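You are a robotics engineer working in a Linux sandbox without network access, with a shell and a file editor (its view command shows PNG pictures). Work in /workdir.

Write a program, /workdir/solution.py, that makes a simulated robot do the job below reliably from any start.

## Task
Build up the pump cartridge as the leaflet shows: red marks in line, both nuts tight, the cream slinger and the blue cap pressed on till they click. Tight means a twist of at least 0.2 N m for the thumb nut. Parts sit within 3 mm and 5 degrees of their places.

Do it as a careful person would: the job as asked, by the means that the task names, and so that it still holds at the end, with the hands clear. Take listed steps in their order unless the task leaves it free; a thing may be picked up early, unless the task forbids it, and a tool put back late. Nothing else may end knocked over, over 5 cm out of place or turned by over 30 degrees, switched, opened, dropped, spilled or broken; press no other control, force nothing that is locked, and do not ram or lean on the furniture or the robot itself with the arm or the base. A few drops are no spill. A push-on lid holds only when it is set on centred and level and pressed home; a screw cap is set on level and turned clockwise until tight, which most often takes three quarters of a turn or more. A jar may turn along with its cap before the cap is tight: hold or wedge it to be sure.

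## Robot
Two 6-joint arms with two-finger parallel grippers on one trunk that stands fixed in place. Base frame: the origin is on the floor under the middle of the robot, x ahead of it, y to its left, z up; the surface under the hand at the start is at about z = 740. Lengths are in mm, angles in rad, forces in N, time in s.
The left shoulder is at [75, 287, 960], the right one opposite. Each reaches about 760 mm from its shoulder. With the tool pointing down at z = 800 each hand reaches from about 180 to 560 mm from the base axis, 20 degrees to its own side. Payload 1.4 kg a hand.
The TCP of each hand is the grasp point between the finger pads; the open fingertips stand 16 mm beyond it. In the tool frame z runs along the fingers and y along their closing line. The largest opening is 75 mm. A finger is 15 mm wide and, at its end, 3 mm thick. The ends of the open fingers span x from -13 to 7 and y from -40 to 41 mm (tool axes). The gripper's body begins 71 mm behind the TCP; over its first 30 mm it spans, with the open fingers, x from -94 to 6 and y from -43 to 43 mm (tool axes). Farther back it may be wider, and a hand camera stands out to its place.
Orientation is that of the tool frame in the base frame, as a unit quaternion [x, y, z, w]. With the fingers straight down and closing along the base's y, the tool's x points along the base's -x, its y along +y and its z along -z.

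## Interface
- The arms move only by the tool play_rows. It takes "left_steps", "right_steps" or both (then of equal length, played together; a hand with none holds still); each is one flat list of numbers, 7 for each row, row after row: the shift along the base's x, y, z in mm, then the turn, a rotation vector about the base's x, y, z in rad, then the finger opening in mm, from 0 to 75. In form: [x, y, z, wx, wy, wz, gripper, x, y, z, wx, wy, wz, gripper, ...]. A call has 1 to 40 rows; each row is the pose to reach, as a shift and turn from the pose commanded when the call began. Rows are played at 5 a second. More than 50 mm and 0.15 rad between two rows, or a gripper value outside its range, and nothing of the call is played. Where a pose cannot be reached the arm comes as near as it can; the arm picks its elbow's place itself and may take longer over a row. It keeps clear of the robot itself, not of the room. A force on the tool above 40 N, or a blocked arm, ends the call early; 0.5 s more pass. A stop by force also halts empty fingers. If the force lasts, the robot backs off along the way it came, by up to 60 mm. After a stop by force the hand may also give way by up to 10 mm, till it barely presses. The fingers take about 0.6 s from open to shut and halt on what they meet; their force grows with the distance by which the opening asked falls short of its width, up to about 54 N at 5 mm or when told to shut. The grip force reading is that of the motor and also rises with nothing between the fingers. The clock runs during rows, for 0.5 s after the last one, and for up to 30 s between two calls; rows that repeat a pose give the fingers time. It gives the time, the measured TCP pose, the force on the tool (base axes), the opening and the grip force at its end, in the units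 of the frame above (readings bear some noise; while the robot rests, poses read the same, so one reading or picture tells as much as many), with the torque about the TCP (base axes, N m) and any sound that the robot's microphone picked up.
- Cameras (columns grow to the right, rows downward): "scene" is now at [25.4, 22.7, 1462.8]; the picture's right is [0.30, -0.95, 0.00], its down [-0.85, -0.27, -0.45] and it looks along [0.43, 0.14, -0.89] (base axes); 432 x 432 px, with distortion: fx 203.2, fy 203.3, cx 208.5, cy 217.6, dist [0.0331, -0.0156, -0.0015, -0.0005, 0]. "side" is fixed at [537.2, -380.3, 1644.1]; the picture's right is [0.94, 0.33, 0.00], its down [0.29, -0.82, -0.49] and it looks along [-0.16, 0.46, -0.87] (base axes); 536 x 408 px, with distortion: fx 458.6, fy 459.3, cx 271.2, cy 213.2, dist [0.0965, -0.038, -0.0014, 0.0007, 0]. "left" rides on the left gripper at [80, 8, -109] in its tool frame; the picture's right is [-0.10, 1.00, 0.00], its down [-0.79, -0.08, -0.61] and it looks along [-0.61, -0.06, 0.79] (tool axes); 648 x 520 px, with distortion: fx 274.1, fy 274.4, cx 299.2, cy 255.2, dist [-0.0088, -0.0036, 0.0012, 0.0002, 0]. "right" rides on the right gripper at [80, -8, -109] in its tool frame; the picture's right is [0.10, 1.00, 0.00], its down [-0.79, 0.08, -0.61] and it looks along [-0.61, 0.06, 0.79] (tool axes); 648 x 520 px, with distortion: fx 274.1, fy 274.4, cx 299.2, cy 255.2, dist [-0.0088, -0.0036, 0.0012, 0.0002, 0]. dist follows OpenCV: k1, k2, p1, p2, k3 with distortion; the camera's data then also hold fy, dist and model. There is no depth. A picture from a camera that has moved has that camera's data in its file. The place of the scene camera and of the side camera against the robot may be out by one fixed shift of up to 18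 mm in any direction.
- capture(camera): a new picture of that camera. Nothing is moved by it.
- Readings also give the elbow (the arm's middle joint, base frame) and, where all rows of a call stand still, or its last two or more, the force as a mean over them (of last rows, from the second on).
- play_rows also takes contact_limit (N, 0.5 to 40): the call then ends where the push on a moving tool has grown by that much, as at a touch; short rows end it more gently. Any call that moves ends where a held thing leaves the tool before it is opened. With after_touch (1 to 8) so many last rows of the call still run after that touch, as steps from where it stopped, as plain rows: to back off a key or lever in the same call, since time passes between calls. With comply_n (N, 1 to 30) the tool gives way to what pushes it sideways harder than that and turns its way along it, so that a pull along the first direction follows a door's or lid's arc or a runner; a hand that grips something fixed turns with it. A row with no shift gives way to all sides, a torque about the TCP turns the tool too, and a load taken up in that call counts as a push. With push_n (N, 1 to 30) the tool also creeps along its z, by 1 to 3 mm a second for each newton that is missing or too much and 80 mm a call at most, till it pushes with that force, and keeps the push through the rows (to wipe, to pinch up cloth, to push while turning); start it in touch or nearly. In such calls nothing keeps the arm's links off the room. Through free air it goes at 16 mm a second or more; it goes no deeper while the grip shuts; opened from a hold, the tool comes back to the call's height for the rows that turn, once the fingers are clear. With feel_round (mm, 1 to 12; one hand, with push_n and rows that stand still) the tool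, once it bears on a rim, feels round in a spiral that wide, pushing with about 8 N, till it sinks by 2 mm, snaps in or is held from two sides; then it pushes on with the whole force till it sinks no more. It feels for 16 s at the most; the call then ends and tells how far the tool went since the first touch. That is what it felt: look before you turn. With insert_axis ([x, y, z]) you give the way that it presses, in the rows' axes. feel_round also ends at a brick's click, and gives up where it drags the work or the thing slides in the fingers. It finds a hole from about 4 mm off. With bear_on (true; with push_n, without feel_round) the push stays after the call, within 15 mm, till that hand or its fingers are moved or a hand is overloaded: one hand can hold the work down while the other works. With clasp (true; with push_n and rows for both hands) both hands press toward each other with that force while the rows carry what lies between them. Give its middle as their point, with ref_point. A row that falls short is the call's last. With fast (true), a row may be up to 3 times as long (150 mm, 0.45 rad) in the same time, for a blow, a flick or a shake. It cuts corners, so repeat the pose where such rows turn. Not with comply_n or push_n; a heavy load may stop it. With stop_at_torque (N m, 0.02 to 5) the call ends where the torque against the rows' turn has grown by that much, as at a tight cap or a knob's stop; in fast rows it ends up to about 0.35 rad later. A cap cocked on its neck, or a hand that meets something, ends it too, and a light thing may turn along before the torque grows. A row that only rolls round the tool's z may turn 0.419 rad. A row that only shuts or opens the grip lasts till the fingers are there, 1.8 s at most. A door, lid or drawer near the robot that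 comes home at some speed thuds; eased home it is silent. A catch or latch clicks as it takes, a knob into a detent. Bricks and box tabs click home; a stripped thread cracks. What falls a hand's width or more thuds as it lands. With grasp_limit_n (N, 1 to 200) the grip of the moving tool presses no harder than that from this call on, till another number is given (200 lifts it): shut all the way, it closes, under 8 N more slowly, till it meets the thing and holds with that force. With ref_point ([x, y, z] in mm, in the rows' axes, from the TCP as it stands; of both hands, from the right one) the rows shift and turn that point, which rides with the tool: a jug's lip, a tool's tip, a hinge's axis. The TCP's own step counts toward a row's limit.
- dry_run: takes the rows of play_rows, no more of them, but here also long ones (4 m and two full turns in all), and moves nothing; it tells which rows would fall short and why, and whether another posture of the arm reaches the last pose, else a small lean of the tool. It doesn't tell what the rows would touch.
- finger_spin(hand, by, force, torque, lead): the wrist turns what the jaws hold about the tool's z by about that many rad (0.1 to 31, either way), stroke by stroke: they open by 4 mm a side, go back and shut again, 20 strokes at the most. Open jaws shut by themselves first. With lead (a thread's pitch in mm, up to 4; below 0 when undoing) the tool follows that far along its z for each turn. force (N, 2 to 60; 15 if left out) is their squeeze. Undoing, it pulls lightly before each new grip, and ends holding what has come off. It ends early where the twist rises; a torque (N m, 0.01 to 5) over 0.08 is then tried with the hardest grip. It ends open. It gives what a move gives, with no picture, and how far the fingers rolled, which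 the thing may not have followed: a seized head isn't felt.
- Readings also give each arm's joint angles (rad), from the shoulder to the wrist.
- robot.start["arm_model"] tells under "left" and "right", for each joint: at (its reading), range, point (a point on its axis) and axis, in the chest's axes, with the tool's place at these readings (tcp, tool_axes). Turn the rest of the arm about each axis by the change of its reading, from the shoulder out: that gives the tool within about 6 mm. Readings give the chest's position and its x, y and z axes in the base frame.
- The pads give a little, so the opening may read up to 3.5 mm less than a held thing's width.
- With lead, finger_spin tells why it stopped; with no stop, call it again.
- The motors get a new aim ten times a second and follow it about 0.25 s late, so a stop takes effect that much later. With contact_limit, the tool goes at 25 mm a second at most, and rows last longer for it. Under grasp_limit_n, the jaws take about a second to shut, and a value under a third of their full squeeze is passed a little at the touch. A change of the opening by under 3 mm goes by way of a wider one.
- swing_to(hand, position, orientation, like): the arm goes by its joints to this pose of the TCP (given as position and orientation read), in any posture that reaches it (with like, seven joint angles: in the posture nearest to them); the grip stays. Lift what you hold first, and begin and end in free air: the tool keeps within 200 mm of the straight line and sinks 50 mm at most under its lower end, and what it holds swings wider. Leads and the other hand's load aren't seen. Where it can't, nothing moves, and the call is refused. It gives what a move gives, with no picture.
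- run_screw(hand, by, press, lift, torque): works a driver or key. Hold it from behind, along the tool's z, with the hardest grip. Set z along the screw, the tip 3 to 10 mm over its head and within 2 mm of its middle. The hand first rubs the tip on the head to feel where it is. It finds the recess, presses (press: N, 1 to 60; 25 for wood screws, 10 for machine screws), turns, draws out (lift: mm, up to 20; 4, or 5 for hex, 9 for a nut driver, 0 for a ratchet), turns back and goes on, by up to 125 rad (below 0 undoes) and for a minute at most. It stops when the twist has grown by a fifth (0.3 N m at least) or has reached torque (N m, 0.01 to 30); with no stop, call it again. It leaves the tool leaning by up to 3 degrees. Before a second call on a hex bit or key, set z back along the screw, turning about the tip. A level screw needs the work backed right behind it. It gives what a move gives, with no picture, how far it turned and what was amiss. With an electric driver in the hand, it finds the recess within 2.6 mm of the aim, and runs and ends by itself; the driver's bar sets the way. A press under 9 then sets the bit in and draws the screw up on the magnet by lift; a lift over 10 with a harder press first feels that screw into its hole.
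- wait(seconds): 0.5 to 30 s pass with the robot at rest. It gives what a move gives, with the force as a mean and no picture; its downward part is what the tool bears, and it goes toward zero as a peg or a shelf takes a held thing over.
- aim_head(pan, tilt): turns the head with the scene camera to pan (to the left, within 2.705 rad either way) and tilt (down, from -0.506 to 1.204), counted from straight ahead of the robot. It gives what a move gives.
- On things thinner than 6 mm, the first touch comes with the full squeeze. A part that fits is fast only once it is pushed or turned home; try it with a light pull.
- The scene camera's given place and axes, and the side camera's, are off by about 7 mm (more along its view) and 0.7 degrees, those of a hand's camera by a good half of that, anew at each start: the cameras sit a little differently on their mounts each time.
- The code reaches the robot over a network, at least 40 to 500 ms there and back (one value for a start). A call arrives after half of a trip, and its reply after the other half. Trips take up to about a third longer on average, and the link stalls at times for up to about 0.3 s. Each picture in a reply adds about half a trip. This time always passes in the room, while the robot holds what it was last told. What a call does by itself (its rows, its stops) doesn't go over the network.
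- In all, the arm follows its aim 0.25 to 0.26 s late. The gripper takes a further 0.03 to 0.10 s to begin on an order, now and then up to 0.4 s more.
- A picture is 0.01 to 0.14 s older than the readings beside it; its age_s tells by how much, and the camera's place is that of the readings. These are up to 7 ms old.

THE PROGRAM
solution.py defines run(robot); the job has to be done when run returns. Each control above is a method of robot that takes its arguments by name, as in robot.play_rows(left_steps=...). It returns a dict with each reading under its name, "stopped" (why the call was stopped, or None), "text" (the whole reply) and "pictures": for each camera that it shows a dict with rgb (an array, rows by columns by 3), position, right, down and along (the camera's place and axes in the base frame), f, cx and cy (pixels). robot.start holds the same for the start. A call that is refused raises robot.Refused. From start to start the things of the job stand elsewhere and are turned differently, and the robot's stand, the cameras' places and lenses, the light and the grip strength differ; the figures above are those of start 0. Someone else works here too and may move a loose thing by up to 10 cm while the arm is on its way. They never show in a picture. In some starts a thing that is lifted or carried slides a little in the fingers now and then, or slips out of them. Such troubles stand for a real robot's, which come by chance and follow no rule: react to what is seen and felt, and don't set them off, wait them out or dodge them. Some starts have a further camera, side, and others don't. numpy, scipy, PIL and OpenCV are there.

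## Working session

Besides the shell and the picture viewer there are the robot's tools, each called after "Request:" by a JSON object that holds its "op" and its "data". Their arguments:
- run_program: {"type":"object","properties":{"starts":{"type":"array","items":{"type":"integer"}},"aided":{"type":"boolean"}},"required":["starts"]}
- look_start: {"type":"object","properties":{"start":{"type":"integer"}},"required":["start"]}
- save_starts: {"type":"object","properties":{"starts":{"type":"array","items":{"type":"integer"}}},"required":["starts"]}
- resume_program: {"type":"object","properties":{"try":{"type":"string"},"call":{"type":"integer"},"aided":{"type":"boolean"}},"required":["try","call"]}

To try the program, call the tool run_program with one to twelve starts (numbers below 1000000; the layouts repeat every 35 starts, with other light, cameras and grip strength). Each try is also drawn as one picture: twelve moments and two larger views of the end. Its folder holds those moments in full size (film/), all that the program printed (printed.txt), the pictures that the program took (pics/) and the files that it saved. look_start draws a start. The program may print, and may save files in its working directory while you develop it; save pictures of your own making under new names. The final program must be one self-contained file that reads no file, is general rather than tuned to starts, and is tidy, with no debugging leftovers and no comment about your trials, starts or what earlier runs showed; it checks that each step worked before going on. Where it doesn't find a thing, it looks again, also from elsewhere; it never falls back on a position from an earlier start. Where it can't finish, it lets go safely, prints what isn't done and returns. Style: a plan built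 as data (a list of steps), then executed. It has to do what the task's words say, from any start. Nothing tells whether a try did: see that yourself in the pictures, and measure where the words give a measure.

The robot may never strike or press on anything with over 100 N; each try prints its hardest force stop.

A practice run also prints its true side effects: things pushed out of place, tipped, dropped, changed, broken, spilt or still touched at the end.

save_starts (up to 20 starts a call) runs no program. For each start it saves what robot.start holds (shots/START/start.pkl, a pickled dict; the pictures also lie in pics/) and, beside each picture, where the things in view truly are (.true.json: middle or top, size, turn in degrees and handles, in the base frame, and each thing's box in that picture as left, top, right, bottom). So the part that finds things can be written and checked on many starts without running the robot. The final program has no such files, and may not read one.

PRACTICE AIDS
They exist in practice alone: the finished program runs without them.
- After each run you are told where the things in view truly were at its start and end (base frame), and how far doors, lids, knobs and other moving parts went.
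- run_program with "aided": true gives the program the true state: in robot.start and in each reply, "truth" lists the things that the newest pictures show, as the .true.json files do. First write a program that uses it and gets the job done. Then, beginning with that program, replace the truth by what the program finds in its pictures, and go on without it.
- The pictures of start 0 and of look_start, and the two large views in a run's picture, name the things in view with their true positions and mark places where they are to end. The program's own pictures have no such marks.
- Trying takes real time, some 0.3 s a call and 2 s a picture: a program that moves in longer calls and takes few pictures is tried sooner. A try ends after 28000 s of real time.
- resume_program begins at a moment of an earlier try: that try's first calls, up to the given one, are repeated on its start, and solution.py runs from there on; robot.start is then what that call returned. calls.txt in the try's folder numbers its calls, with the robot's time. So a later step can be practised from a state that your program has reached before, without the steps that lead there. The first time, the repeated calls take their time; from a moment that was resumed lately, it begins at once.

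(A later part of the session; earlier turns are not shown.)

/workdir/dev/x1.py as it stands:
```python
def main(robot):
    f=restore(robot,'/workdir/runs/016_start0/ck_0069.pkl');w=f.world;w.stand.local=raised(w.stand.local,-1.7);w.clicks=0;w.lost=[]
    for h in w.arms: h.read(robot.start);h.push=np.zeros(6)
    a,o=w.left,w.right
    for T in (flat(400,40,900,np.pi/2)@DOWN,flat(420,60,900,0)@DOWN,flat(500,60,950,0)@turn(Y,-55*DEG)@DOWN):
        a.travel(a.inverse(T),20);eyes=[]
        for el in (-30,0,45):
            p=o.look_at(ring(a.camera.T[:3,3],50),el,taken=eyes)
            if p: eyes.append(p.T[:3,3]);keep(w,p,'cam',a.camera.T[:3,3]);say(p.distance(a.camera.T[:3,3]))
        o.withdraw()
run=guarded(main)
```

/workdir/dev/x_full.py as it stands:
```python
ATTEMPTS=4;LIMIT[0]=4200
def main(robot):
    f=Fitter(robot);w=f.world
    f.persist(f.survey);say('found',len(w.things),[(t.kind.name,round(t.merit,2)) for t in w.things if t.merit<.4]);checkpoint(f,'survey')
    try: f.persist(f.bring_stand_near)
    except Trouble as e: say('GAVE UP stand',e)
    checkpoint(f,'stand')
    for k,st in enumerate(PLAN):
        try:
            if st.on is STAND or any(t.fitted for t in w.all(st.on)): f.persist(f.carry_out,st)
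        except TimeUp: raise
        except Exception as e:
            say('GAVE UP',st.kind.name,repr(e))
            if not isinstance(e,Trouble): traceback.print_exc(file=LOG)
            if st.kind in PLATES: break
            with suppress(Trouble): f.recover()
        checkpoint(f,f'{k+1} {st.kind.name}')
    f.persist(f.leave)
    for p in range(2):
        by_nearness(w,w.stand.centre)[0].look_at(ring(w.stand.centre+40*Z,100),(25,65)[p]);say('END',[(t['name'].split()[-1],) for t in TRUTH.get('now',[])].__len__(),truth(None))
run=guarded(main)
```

```bash
cd /workdir; cat src/m_job.py; cat src/z_run.py
```

```text
# ---------------------------------------------------------------- the job

@dataclass(eq=False)
class Step:
    """One part to be fitted: its seat on another part, and the heights over the seat at which it meets a rim."""

    kind: Kind
    on: Kind
    seat: np.ndarray
    rims: tuple
    drop: float = 0.0  # the height from which it is left to slide home, or is pressed or screwed home
    aside: float = 0.0  # how far the first rim's middle lies off the seat's, along y
    finish: str = ""


PLAN = [
    *[Step(PIN, STAND, flat(x, y, 22), (12,), drop=3) for x, y in PIN_HOLES],
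    Step(THICK_RING, STAND, flat(0, 0, 34), (74, 14)),
    Step(TALL_ROTOR, STAND, flat(0, 0, 23.5), (22, 10.5), aside=1.5),
    *[Step(LONG_VANE, TALL_ROTOR, flat(x, 0, 10.5), (21.5,), drop=15) for x in (16, -16)],
    Step(MIDDLE_PLATE, STAND, flat(0, 0, 56), (52,)),
    Step(THIN_RING, STAND, flat(0, 0, 66), (42,)),
    Step(SHORT_ROTOR, TALL_ROTOR, flat(0, 0, 42.5), (16, 9.5), aside=1.5),
    *[Step(SHORT_VANE, SHORT_ROTOR, flat(x, 0, 0), (15.5,), drop=10) for x in (16, -16)],
    Step(COVER, STAND, flat(0, 0, 82), (26,)),
    *[Step(WASHER, STAND, flat(x, 0, 94), (14,), drop=6) for x in STUDS],
    *[Step(NUT, STAND, flat(x, 0, 98), (10,), drop=3, finish="screw") for x in STUDS],
    Step(BUSH, COVER, flat(0, 0, 3), (25, 9)),
    Step(SLINGER, SHORT_ROTOR, flat(0, 0, 37), (7,), finish="click"),
    Step(CAP, COVER, flat(0, -PORT, 3), (9,), finish="click"),
    Step(VALVE, COVER, flat(0, PORT, 3), (9,), drop=2),
]
AROUND = np.array(list(product(np.arange(-3.6, 3.7, 0.3), np.arange(-3.6, 3.7, 0.3), [0])))
ATTEMPTS = 7
EASY_REACH = 460
TIGHT = 0.3  # N m: the twist asked for, and some more for the joints' friction


def fingertip_poses(kind):
    """The ways to set the shut fingertips on the top of a part."""
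    leans = np.arange(-52.5, 40, 7.5) * DEG
    corners = np.outer(PAD[0] - 4.5 * np.sign(leans), X) + TIP * Z
    G = pose(kind.size[2] * Z) @ turn(Z, angles(24))[:, None] @ DOWN @ turn(Y, leans) @ pose(-corners)
    return Grips(G.reshape(-1, 4, 4), *np.zeros((3, 24 * len(leans))))


class Fitter:
    """Works through the plan."""

    def __init__(self, robot):
        self.world, self.wishes, self.placed = World(robot), {}, {}
        for arm in self.world.arms:
            arm.read(robot.start)
            arm.stay()

    # ------------------------------------------------ getting ready

    def survey(self, _):
        pictures = sweep(self.world)
        if self.world.bench is None:
            find_fixtures(self.world, pictures)
        find_parts(self.world, pictures)

    def bring_stand_near(self, _):
        """Slide the stand into reach where it is too far off, first putting aside the parts that are in its way."""
        world = self.world
        for _ in range(12):
            self.seek_lost()
            if not world.holder and min(reach_of(arm, world.stand.centre) for arm in world.arms) < EASY_REACH:
                return
            shift, parts = plan_slide(world)
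            if parts and not world.holder:
                grip, arm, part = cheapest((picking(arm, part, part.T), arm, part) for arm in world.arms for part in parts)
                world.other(arm).make_room(part.centre)
                pick(arm, part, grip)
            if world.holder:
                way = [(STAND_SWEEP, shifted(world.stand.T, share * shift)) for share in np.linspace(0, 1, 5)]
                self.put_aside(world.holder, way)
            elif norm(shift) > 15:
                slide_stand(world, shift)
            else:
                return

    # ------------------------------------------------ fetching a part

    def seat(self, step):
        return self.world.all(step.on)[0].T @ step.seat

    def placing(self, arm, grips, part, step, least=0.0):
        seat = self.seat(step)
        return placing(arm, grips, part, seat, step.drop, CLEAR_HEIGHT - seat[2, 3], least=least)

    def wanted(self, arm, part, step):
        """All grips of a part, at what it costs this arm to fit the part from them."""
        if arm not in self.wishes:
            grips = self.wishes[arm] = self.placing(arm, grips_of(part.kind), part, step)
            grips.cost = np.where(grips_of(part.kind).cost < MAKESHIFT, on_any_side(grips, part.kind), np.inf)
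        return self.wishes[arm]

    def choose_grip(self, part, T, step):
        """The cost, the arm and the grip to take a part from T with, so that this arm or the other one can fit it."""
        picks = {arm: picking(arm, part, T) for arm in self.world.arms}
        options = [(np.inf, None, None)]
        for arm, grips in picks.items():
            if len(grips.best()):
                total = grips.cost + self.wanted(arm, part, step).cost
                options.append((total.min(), arm, grips[total.argmin()]))
        for arm, grips in picks.items():
            ways = len(grips) // len(part.kind.symmetries)
            for grip in grips[grips.cost.reshape(-1, ways).argmin(0) * ways + np.arange(ways)].best(24)[::3]:
                if min(option[0] for option in options) > grip.cost + 2.5:
                    wanted = self.wanted(self.world.other(arm), part, step)
                    cost = meeting(arm, grip, wanted).cost if grip.cost < MAKESHIFT else np.inf
                    options.append((grip.cost + 2 + min(cost, 20), arm, grip))
        return min(options, key=lambda option: option[0])

    def take(self, step):
        """Pick up the part for a step that is the easiest to fit."""
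        world = self.world
        self.seek_lost()
        if all(part.fitted for part in world.all(step.kind)):
            find_parts(world, sweep(world))
        parts = [part for part in world.all(step.kind) if not part.fitted]
        if not parts:
            raise Trouble(f"no {step.kind.name} is to be seen")
        _, arm, grip, part = min(((*self.choose_grip(part, part.T, step), part) for part in parts),
                                 key=lambda option: option[0])
        if arm is None:
            world.lose(part)
            raise Trouble(f"the {step.kind.name} lies where it cannot be gripped")
        world.other(arm).make_room(part.centre)
        pick(arm, part, grip)

    def put_aside(self, arm, keep_free=(), step=None):
        """Set the held part down, for a step so that it is easy to take up and fit from there."""
        part = arm.held
        taker = min(self.world.arms, key=lambda hand: self.wanted(hand, part, step).cost.min()) if step else arm
        tools = list(islice(resting_places(arm, taker, keep_free), 16 if step else 1))
        if not tools:
            raise Trouble(f"there is no place to put the {part.kind.name} down")
        if step:
            tools = sorted(tools[::4 if part.kind.alike == ROUND else 1],
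                           key=lambda tool: round(2 * min(self.choose_grip(part, tool @ part.local, step)[0], 99)))
        set_down(arm, tools[0])

    def fetch(self, step):
        """Get a part for the step into a hand that can fit it. Gives that arm and its grip."""
        world, passed = self.world, False
        for _ in range(6):
            if not world.holder:
                self.take(step)
            arm, part = world.holder, world.holder.held
            ways = self.placing(arm, held_grip(arm).turned(part.kind), part, step, -1).best()
            cost, plan = ways.cost.min(initial=np.inf), Meeting(np.inf)
            if cost > 2.5 and not passed and len(held_grip(arm).best()):
                plan = meeting(arm, held_grip(arm)[0], self.wanted(world.other(arm), part, step), 10000)
            passed = plan.cost + 2 < cost
            if passed:
                pass_on(arm, plan)
            elif len(ways):
                return arm, ways[0]
            else:
                self.put_aside(arm, step=step)
        raise Trouble(f"no grip was found from which the {step.kind.name} can be fitted")

    # ------------------------------------------------ fitting it

    def stack(self, step):
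        """What to look at to learn where a step's seat is."""
        top = [part for part in self.placed.values() if part.kind in PLATES][-1:]
        return list(dict.fromkeys([self.world.stand, *top, *self.world.all(step.on)]))

    def line_up(self, arm, step, grip):
        """Hold the part just over its first rim and look from two sides. Gives the tool's pose for each height."""
        world, part, other = self.world, arm.held, self.world.other(arm)
        part.reframe(inv(grip.G @ part.local))

        def tool(height):
            return raised(self.seat(step), height) @ inv(part.local)

        other.make_room(world.stand.centre)
        arm.travel(arm.inverse(tool(CLEAR_HEIGHT - self.seat(step)[2, 3])))
        world.stand.loosen(scatter((1, 1, 0), (0, 0, 1)))
        picture = arm.look()
        if not any([sighted(world, picture, thing) for thing in self.stack(step)[:2]]):
            world.lose(world.stand)
            raise Trouble("the stand is not where it was")
        sight_held(arm, picture)
        arm.settle(arm.straight(tool(step.rims[0] + 7)))
        points = np.r_[ring(part.T[:3, 3], min(part.kind.size[0], 80)), ring(part.centre, 4)]
        side = other.look_at(points, 30, taken=[arm.camera.T[:3, 3]], shun=[arm.inverse(tool(step.drop))])
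        may_have_slid(part, 0.5, 1.5)
        for picture in (side, arm.look()):
            for thing in (*self.stack(step), part):
                sighted(world, picture, thing)
        return tool

    def offset(self, part, step):
        """Where a part is, counted from its seat."""
        return part.T[:3, 3] - self.seat(step)[:3, 3]

    def tap(self, arm, step, tool, rim, aim, miss):
        """Set the part on a rim and push it on lightly. Gives where it landed and where it got to.

        The landing is made by the shoulder alone: the other joints stick, so it is known where the part comes down.
        """
        shoulder = np.eye(6)[1]
        q = arm.inverse(shifted(tool(rim), aim - miss))
        dip = shoulder / -arm.chain.jacobian(q)[2, 1]
        arm.play([*arm.straight(shifted(tool(rim + 4), aim), pace=8), *(q - 3.5 * dip + SHAKE),
                  *(q + shoulder * FRICTION + np.outer((0, 1.5, 2.5), dip))])
        landed = self.offset(arm.held, step)
        arm.shake([arm.inverse(shifted(tool(max(rim - 6, step.drop)), landed * (1, 1, 0) - miss))])
        return landed, self.offset(arm.held, step)

    def is_caught(self, arm):
        """Whether the held nut stays on its stud against a light pull."""
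        T = arm.T
        arm.shake([arm.inverse(raised(T, 9))])
        return arm.T[2, 3] - T[2, 3] < 4

    def feel_in(self, arm, step, tool, rim, middle):
        """Tap the part on a rim, each time where the way in is likeliest, till it goes in. Gives where it did."""
        odds, miss = (1 + (AROUND ** 2).sum(1) / 2) ** -2.5, np.zeros(3)
        caught = np.exp(-cdist(AROUND, AROUND, "sqeuclidean"))
        for _ in range(10):
            aim = middle + AROUND[(caught @ odds).argmax()]
            landed, there = self.tap(arm, step, tool, rim, aim, miss)
            if self.is_caught(arm) if step.finish == "screw" else there[2] < rim - 2.7:
                return there * (1, 1, 0)
            miss += 0.5 * (landed - aim) * (1, 1, 0)
            for tried, share in ((landed, 0.85), (there, 0.5)):
                odds = odds * (1 - share * np.exp(-((middle + AROUND - tried)[:, :2] ** 2).sum(1) / 0.7))
        raise Trouble(f"the {step.kind.name} does not go in")

    def lower(self, arm, step, tool):
        middle = step.aside * self.world.stand.T[:3, 1]
        for rim in step.rims:
            middle = (self.feel_in(arm, step, tool, rim, middle) - middle) / 2
        if step.finish:
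            return
        for further in (0, 3, 6):
            if self.offset(arm.held, step)[2] > step.drop + 1 + further / 4:
                arm.shake(arm.straight(shifted(tool((step.drop or -2) - further), middle), pace=6))
        if self.offset(arm.held, step)[2] > step.drop + 3:
            raise Trouble(f"the {step.kind.name} does not go home")

    def bear_down(self, arm, forces):
        """Push straight down, harder and harder till there is a click."""
        T = arm.T
        for force in forces:
            if not self.world.clicks:
                arm.push = np.r_[-force * Z, 0, 0, 0]
                arm.shake([arm.inverse(raised(T, arm.T[2, 3] - T[2, 3]))])

    def rise(self, arm):
        """Draw the empty hand straight up off the stack."""
        T = arm.T
        arm.goal, arm.push = arm.q, np.zeros(6)
        ends = raised(T, np.linspace(max(CLEAR_HEIGHT + 15 - T[2, 3], 30), 10, 6))
        arm.line(ends[np.argmax(arm.chain.room(arm.inverse(ends)) > 0)], pace=10)

    def release(self, arm, step):
        """Let go of the part, opening as wide as there is room."""
        world, part = self.world, arm.held
        height = self.offset(part, step)[2] if step.finish == "screw" else 0
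        openings = np.minimum(arm.width + np.array([5, 9, 14]), WIDEST)
        gaps = [hand_gap(raised(arm.T, np.array([0, 10, 25])), wide, wide, world.obstacles(), 2.5).min() for wide in openings]
        let_go(arm, openings[np.argmax(gaps + openings / 20)], world.stand)
        part.reset(inv(world.stand.T) @ raised(self.seat(step), height), scatter((0.6, 0.6, 0.3), (0.3, 0.3, 1.5)), world.stand)
        part.fitted, self.placed[step] = True, part
        self.rise(arm)

    def place(self, step):
        arm, grip = self.fetch(step)
        tool = self.line_up(arm, step, grip)
        self.world.clicks = 0
        self.lower(arm, step, tool)
        if step.finish == "click":
            self.bear_down(arm, (5, 10, 16, 22))
        self.release(arm, step)

    # ------------------------------------------------ finishing and checking

    def press(self, part, height, forces):
        """Push a part that stands so high over its seat home with the shut fingertips."""
        world = self.world
        grip, arm = cheapest((placing(arm, fingertip_poses(part.kind), part, part.T, 4, height + 35), arm)
                             for arm in world.arms)
        world.other(arm).make_room(part.centre)
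        arm.settle(arm.way_to(arm.inverse(raised(part.T @ grip.G, height + 35))), 0)
        sighted(world, arm.look(), world.stand)
        arm.settle(arm.straight(raised(part.T @ grip.G, height + 6)))
        arm.shake(arm.straight(raised(part.T @ grip.G, -1), pace=4))
        self.bear_down(arm, forces)
        self.rise(arm)

    def is_tight(self, arm):
        """Whether the nut between the fingers stays put under the twist that it has to bear."""
        arm.goal = arm.q
        arm.grip(0)
        T, arm.push = arm.T, np.r_[0, 0, 0, -1.4 * TIGHT * Z]
        arm.play([arm.goal] * 5)
        arm.push = np.zeros(6)
        return arm.torque[2] > TIGHT and abs(yaw_of(arm.T @ inv(T))) < 0.02

    def tighten(self, nut, seat):
        """Run a nut down stroke by stroke, quickly at first, till it is tight."""
        world, opening, caught = self.world, 38, nut.T[2, 3] - seat[2, 3]
        (_, grip, angle), arm = max(((stroke(arm, nut), arm) for arm in world.arms), key=lambda option: option[0][0])
        if grip is None:
            raise Trouble("no hand can turn the nut")

        def arc(step):
            return arm.inverse(nut.T @ turn(Z, -np.linspace(0, angle, int(angle / step) + 2)) @ grip.G)

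        world.other(arm).withdraw()
        arm.settle(arm.way_to(arm.inverse(raised(nut.T @ grip.G, 30)), opening), opening)
        picture = arm.look()
        nut.loosen(scatter((0, 0, 1), 0))
        for thing in (world.stand, *world.all(COVER), nut):
            sighted(world, picture, thing)
        arm.settle(arm.straight(nut.T @ grip.G, pace=12))
        quick, tight = True, False
        for count in range(int((caught + 4) * 2 * np.pi / angle)):
            quick &= count * angle < 30 and nut.T[2, 3] > seat[2, 3] + 1.5
            rows = arc(0.3 if quick else 0.13)
            try:
                arm.play([rows[0], rows[0], *rows], 0, **({"fast": True} if quick else {"stop_at_torque": TIGHT}))
                stiff = arm.torque[2] > 0.2
            except Stopped as stop:
                stiff = True
                if "torque" not in str(stop):
                    arm.grip(opening)
                    raise
            between_fingers = 20 < arm.opening < 28
            quick, tight = quick and not stiff, stiff and between_fingers and self.is_tight(arm)
            nut.local = raised(nut.local, -np.clip(nut.T[2, 3] - seat[2, 3], 0, angle / 2 / np.pi))
            if tight or not between_fingers:
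                break
            back = arc(0.3)[norm(arc(0.3) - arm.goal, axis=1).argmin()::-1]
            arm.play([back[0], back[0], *back], opening, fast=True)
            if stiff or count % 4 == 1:
                arm.settle(back[-1:])
        arm.goal = arm.q
        arm.grip(opening)
        self.rise(arm)
        if not tight:
            raise Trouble("the thumb nut does not come tight")
        nut.local = inv(world.stand.T) @ seat

    def inspect(self, step, pictures):
        """How clearly the pictures show the step's part at its seat, and how high over it."""
        part, seat = self.placed[step], self.seat(step)
        guesses = [(part.kind, T) for T in raised(seat, np.arange(0, step.drop + 7, 3))]
        prior = scatter(1, min(60 / part.shape.radius, 5), pose(part.shape.centre))
        finding = recognise(guesses, prior, pictures, self.world.bodies(part), False)
        return finding.merit, finding.T[2, 3] - seat[2, 3] if finding.kind else 0

    def check(self, step):
        """Look whether the part sits home, and push it there if it has stuck on the way."""
        world, part, pictures = self.world, self.placed[step], []
        for arm in world.arms:
            if norm(arm.T[:3, 3] - part.centre) < 350:
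                pictures.append(arm.look())
                for thing in self.stack(step):
                    sighted(world, pictures[-1], thing)
        merit, height = self.inspect(step, pictures)
        if merit > 0.35 and height > 3.5 and part.kind not in PLATES + ROTORS + [NUT]:
            self.press(part, height, (2, 4))

    def carry_out(self, step, attempt):
        """Do a step, or what is left of it. Every other attempt begins with a new grip."""
        world, self.wishes = self.world, {}
        if world.holder and attempt % 2 == 0:
            part = world.holder.held
            self.put_aside(world.holder, step=step if part.kind is step.kind else None)
            if part in world.things:
                world.lose(part)
        if step not in self.placed:
            self.place(step)
        part = self.placed[step]
        if step.finish == "screw":
            self.tighten(part, self.seat(step))
        if step.finish == "click" and not world.clicks:
            self.press(part, 3, (8, 16, 24, 32))
            if not world.clicks:
                raise Trouble(f"the {part.kind.name} does not click")
        self.check(step)

    # ------------------------------------------------ troubles

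    def seek_lost(self):
        world = self.world
        while world.lost:
            kind, point = world.lost.pop()
            if kind is STAND:
                seek_stand(world)
            else:
                seek(world, kind, point)

    def recover(self):
        """Get the hands clear, feel whether a held part is still there, and look for whatever is lost."""
        world = self.world
        for arm in world.arms:
            if arm.held:
                arm.goal, arm.push = arm.q, np.zeros(6)
                arm.grip(0)
                if arm.opening < 1.2:
                    world.lose(arm.held)
                    arm.held = None
        for arm in sorted(world.arms, key=lambda arm: arm.held is not None):
            arm.back_off()
        self.seek_lost()

    def persist(self, action, *arguments):
        """Try an action again and again, putting things right in between."""
        for attempt in range(ATTEMPTS):
            try:
                if attempt:
                    self.recover()
                return action(*arguments, attempt)
            except Trouble as trouble:
                if attempt == ATTEMPTS - 1:
                    raise
                print(f"trying again: {trouble}")

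    def leave(self, _):
        """Put down what is still held and take both hands away."""
        if self.world.holder:
            self.put_aside(self.world.holder)
        for arm in self.world.arms:
            arm.back_off()
            arm.withdraw()


def run(robot):
    fitter, left_to_do = Fitter(robot), list(PLAN)
    try:
        fitter.persist(fitter.survey)
        with suppress(Trouble):
            fitter.persist(fitter.bring_stand_near)
        while left_to_do:
            fitter.persist(fitter.carry_out, left_to_do[0])
            left_to_do.pop(0)
        print("The cartridge is built up.")
    except (Trouble, robot.Refused) as trouble:
        print(f"Stopped: {trouble}. Not done: " + ", ".join(step.kind.name for step in left_to_do))
    with suppress(Trouble, robot.Refused):
        fitter.persist(fitter.leave)
```

```bash
cd /workdir; cp dev/x_full.py dev/x1.py; rm -f STOP; cat dev/harness.py
```

```text
"""dev: logging wrapper round the real program"""

import traceback
LOG=open('log.txt','a');T0=time.time();N=[0];TRUTH={};CALLS=[]
def say(*a): print(f'{N[0]:4d}',*[np.round(x,2) if isinstance(x,(np.ndarray,float)) else x for x in a],file=LOG,flush=True)
class Spy:
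    def __init__(s,r): s.r=r;s.start=r.start;s.Refused=r.Refused
    def __reduce__(s): return (int,())
    def __getattr__(s,name):
        def f(**kw):
            if time.time()-T0>LIMIT[0] or os.path.exists('/workdir/STOP'): raise TimeUp()
            r=getattr(s.r,name)(**kw);N[0]+=1
            ex=[l for l in r['text'].split('\n') if not l.startswith(('left_','right_','time','chest','head','stops so'))and 'allow' not in l]
            if name!='capture' and (ex or r['stopped']): say('!!',name,r['stopped'],ex)
            if r.get('truth') and name=='capture': TRUTH['now']=r['truth']
            return r
        return f
def truth(kind):
    tr=TRUTH.get('now',[]);st=[t for t in tr if 'stand' in t['name']]
    if not st: return None
    S=inv(flat(*st[0]['centre'][:2],740,st[0]['yaw']*DEG))
    return [(apply(S,t['centre'])[:2].round(1).tolist(),t['foot_top_z'][0]-740,round(wrap(t['yaw']-st[0]['yaw'],360)),t['tilt']) for t in tr if (kind is None or t['name']==kind.name or kind.name.split()[-1]==t['name'].split()[-1] and kind in (WASHER,VALVE,CAP,SLINGER)) and norm(apply(S,t['centre'])[:2])<70]
os.makedirs('d',exist_ok=True)
_look=Hand.look
def look(s):
    p=_look(s);p.n=N[0];cv2.imwrite(f'd/{p.n:04d}.jpg',p.rgb[...,::-1],[1,97,cv2.IMWRITE_JPEG_SAMPLING_FACTOR,cv2.IMWRITE_JPEG_SAMPLING_FACTOR_444]);keep(s.world,p,'look',s.T[:3,3]);return p
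def keep(s,p,name,c): pickle.dump((p.T,p.focal,p.middle,p.distortion,TRUTH.get('now'),[(t.kind.name,t.T) for t in s.things],[(a.opening,a.T) for a in s.arms],name,c),open(f'd/{p.n:04d}.pkl','wb'))
Hand.look=look
_sight=World.sight
def sight(s,picture,arm,frame,shape,least=.45):
    before=inv(arm.camera.T)@frame.T;f=_sight(s,picture,arm,frame,shape,least)
    if s.bench is not None and least<9:
        name=frame.kind.name if isinstance(frame,Thing) else 'fingers';c=apply(f.T,shape.centre)
        say('   see',arm.name[0],name,f'q={f.quality:.2f} n={f.seen:.0f} d={picture.distance(c):.0f}',(untwist(inv(before)@inv(arm.camera.T)@frame.T)/np.repeat([1,DEG],3)).round(1))
        keep(s,picture,name,apply(frame.T,shape.centre))
    return f
World.sight=sight
_play=Hand.play
def play(s,postures,*a,**k):
    try: return _play(s,postures,*a,**k)
    finally: CALLS.append((N[0],s.name,s.chain.inverse(s.command),s.q,s.force,s.torque,s.goal,s.held and s.held.kind.name))
Hand.play=play
_settle=Hand.settle
def settle(s,*a,**k):
    r=_settle(s,*a,**k);say('   settle',s.name[0],s.T[:3,3]-s.forward(s.goal)[:3,3],'bias',(s.bias*np.repeat([1,1000],3)).round(1));return r
Hand.settle=settle
def trace(name,fmt=lambda a,r:''):
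    owner,_,attr=name.rpartition('.');g=getattr(globals()[owner],attr) if owner else globals()[attr]
    def f(*a,**k):
        t=time.process_time()
        try: r=g(*a,**k)
        except Trouble as e: say(name,'TROUBLE',e);raise
        say(name,fmt(a,r),f'[{time.process_time()-t:.1f}s]');return r
    setattr(globals()[owner],attr,f) if owner else globals().__setitem__(attr,f)
def lean(T): return round(180-tilt_of(T)/DEG)
trace('identify',lambda a,r:f'{a[1][:3,3]} {r.kind and r.kind.name} {r.merit:.2f} tilt {r.kind and round(tilt_of(r.T)/DEG)}')
trace('Fitter.choose_grip',lambda a,r:f'{a[1].kind.name} at {a[2][:3,3].round()} cost {r[0]:.2f} '+(f'{r[1].name} w={r[2].width} lean={lean(a[2]@r[2].G)}' if r[1] else ''))
trace('close_on',lambda a,r:f'{a[0].opening} of {a[2].width}')
for n in ('pass_on','sweep','Hand.back_off','Fitter.press','Fitter.tighten','Fitter.line_up'): trace(n)
trace('set_down',lambda a,r:f'{a[1][:3,3].round()}')
trace('close_looks',lambda a,r:f'{a[1].round()} {a[2]} {[p.n for p in r]}')
trace('seek',lambda a,r:f'{a[1].name} {[(t.centre.round(),round(tilt_of(t.T)/DEG)) for t in a[0].all(a[1])]} true {ab(a[1])}')
trace('seek_stand',lambda a,r:f'{a[0].stand.centre.round()} {yaw_of(a[0].stand.T)/DEG:.0f} true {ab(STAND)}')
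trace('plan_slide',lambda a,r:f'{r[0]} {[t.kind.name for t in r[1]]}')
trace('slide_stand',lambda a,r:f'{a[0].stand.centre.round()}')
trace('Fitter.tap',lambda a,r:f'{a[4]} aim {a[5][:2].round(1)} {r[0].round(1)} {r[1].round(1)} F {a[1].force}')
trace('Fitter.lower',lambda a,r:f'{a[0].offset(a[1].held,a[2]).round(1)} lean {lean(a[1].T)} {a[1].name}')
trace('Fitter.is_caught',lambda a,r:r)
trace('Fitter.is_tight',lambda a,r:f'{r} {a[1].torque} {a[1].opening}')
trace('stroke',lambda a,r:f'{a[0].name} {r[0]:.1f} {r[2]:.1f}')
trace('Fitter.bear_down',lambda a,r:f'{a[0].world.clicks} {a[1].force}')
trace('Fitter.inspect',lambda a,r:f'{np.round(r,2)} {[p.n for p in a[2]]} {truth(a[1].kind)}')
def ab(k): return [(t['centre'],t['yaw'],t['tilt']) for t in TRUTH.get('now',[]) if t['name']==k.name or k.name.split()[-1]==t['name'].split()[-1] and k in (WASHER,VALVE,CAP,SLINGER,STAND)]
class TimeUp(Exception): pass
LIMIT=[1e9]
_print=print
def print(*a,**k): _print(*a,**k) if k else say('PRINT',*a)
def checkpoint(f,tag):
    pickle.dump((f,N[0]),open(f'ck_{N[0]:04d}.pkl','wb'));say('==== checkpoint',tag,f'real {time.time()-T0:.0f}s cpu {time.process_time():.0f}s')
def restore(robot,path):
    f,N[0]=pickle.load(open(path,'rb'));f.world.robot=robot;return f
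def guarded(main):
    def run(robot):
        try: main(Spy(robot))
        except Exception: traceback.print_exc(file=LOG);_print(traceback.format_exc()[-200:])
        finally: pickle.dump(CALLS,open('calls.pkl','wb'));say(f'end real {time.time()-T0:.0f}s cpu {time.process_time():.0f}s')
    return run
```

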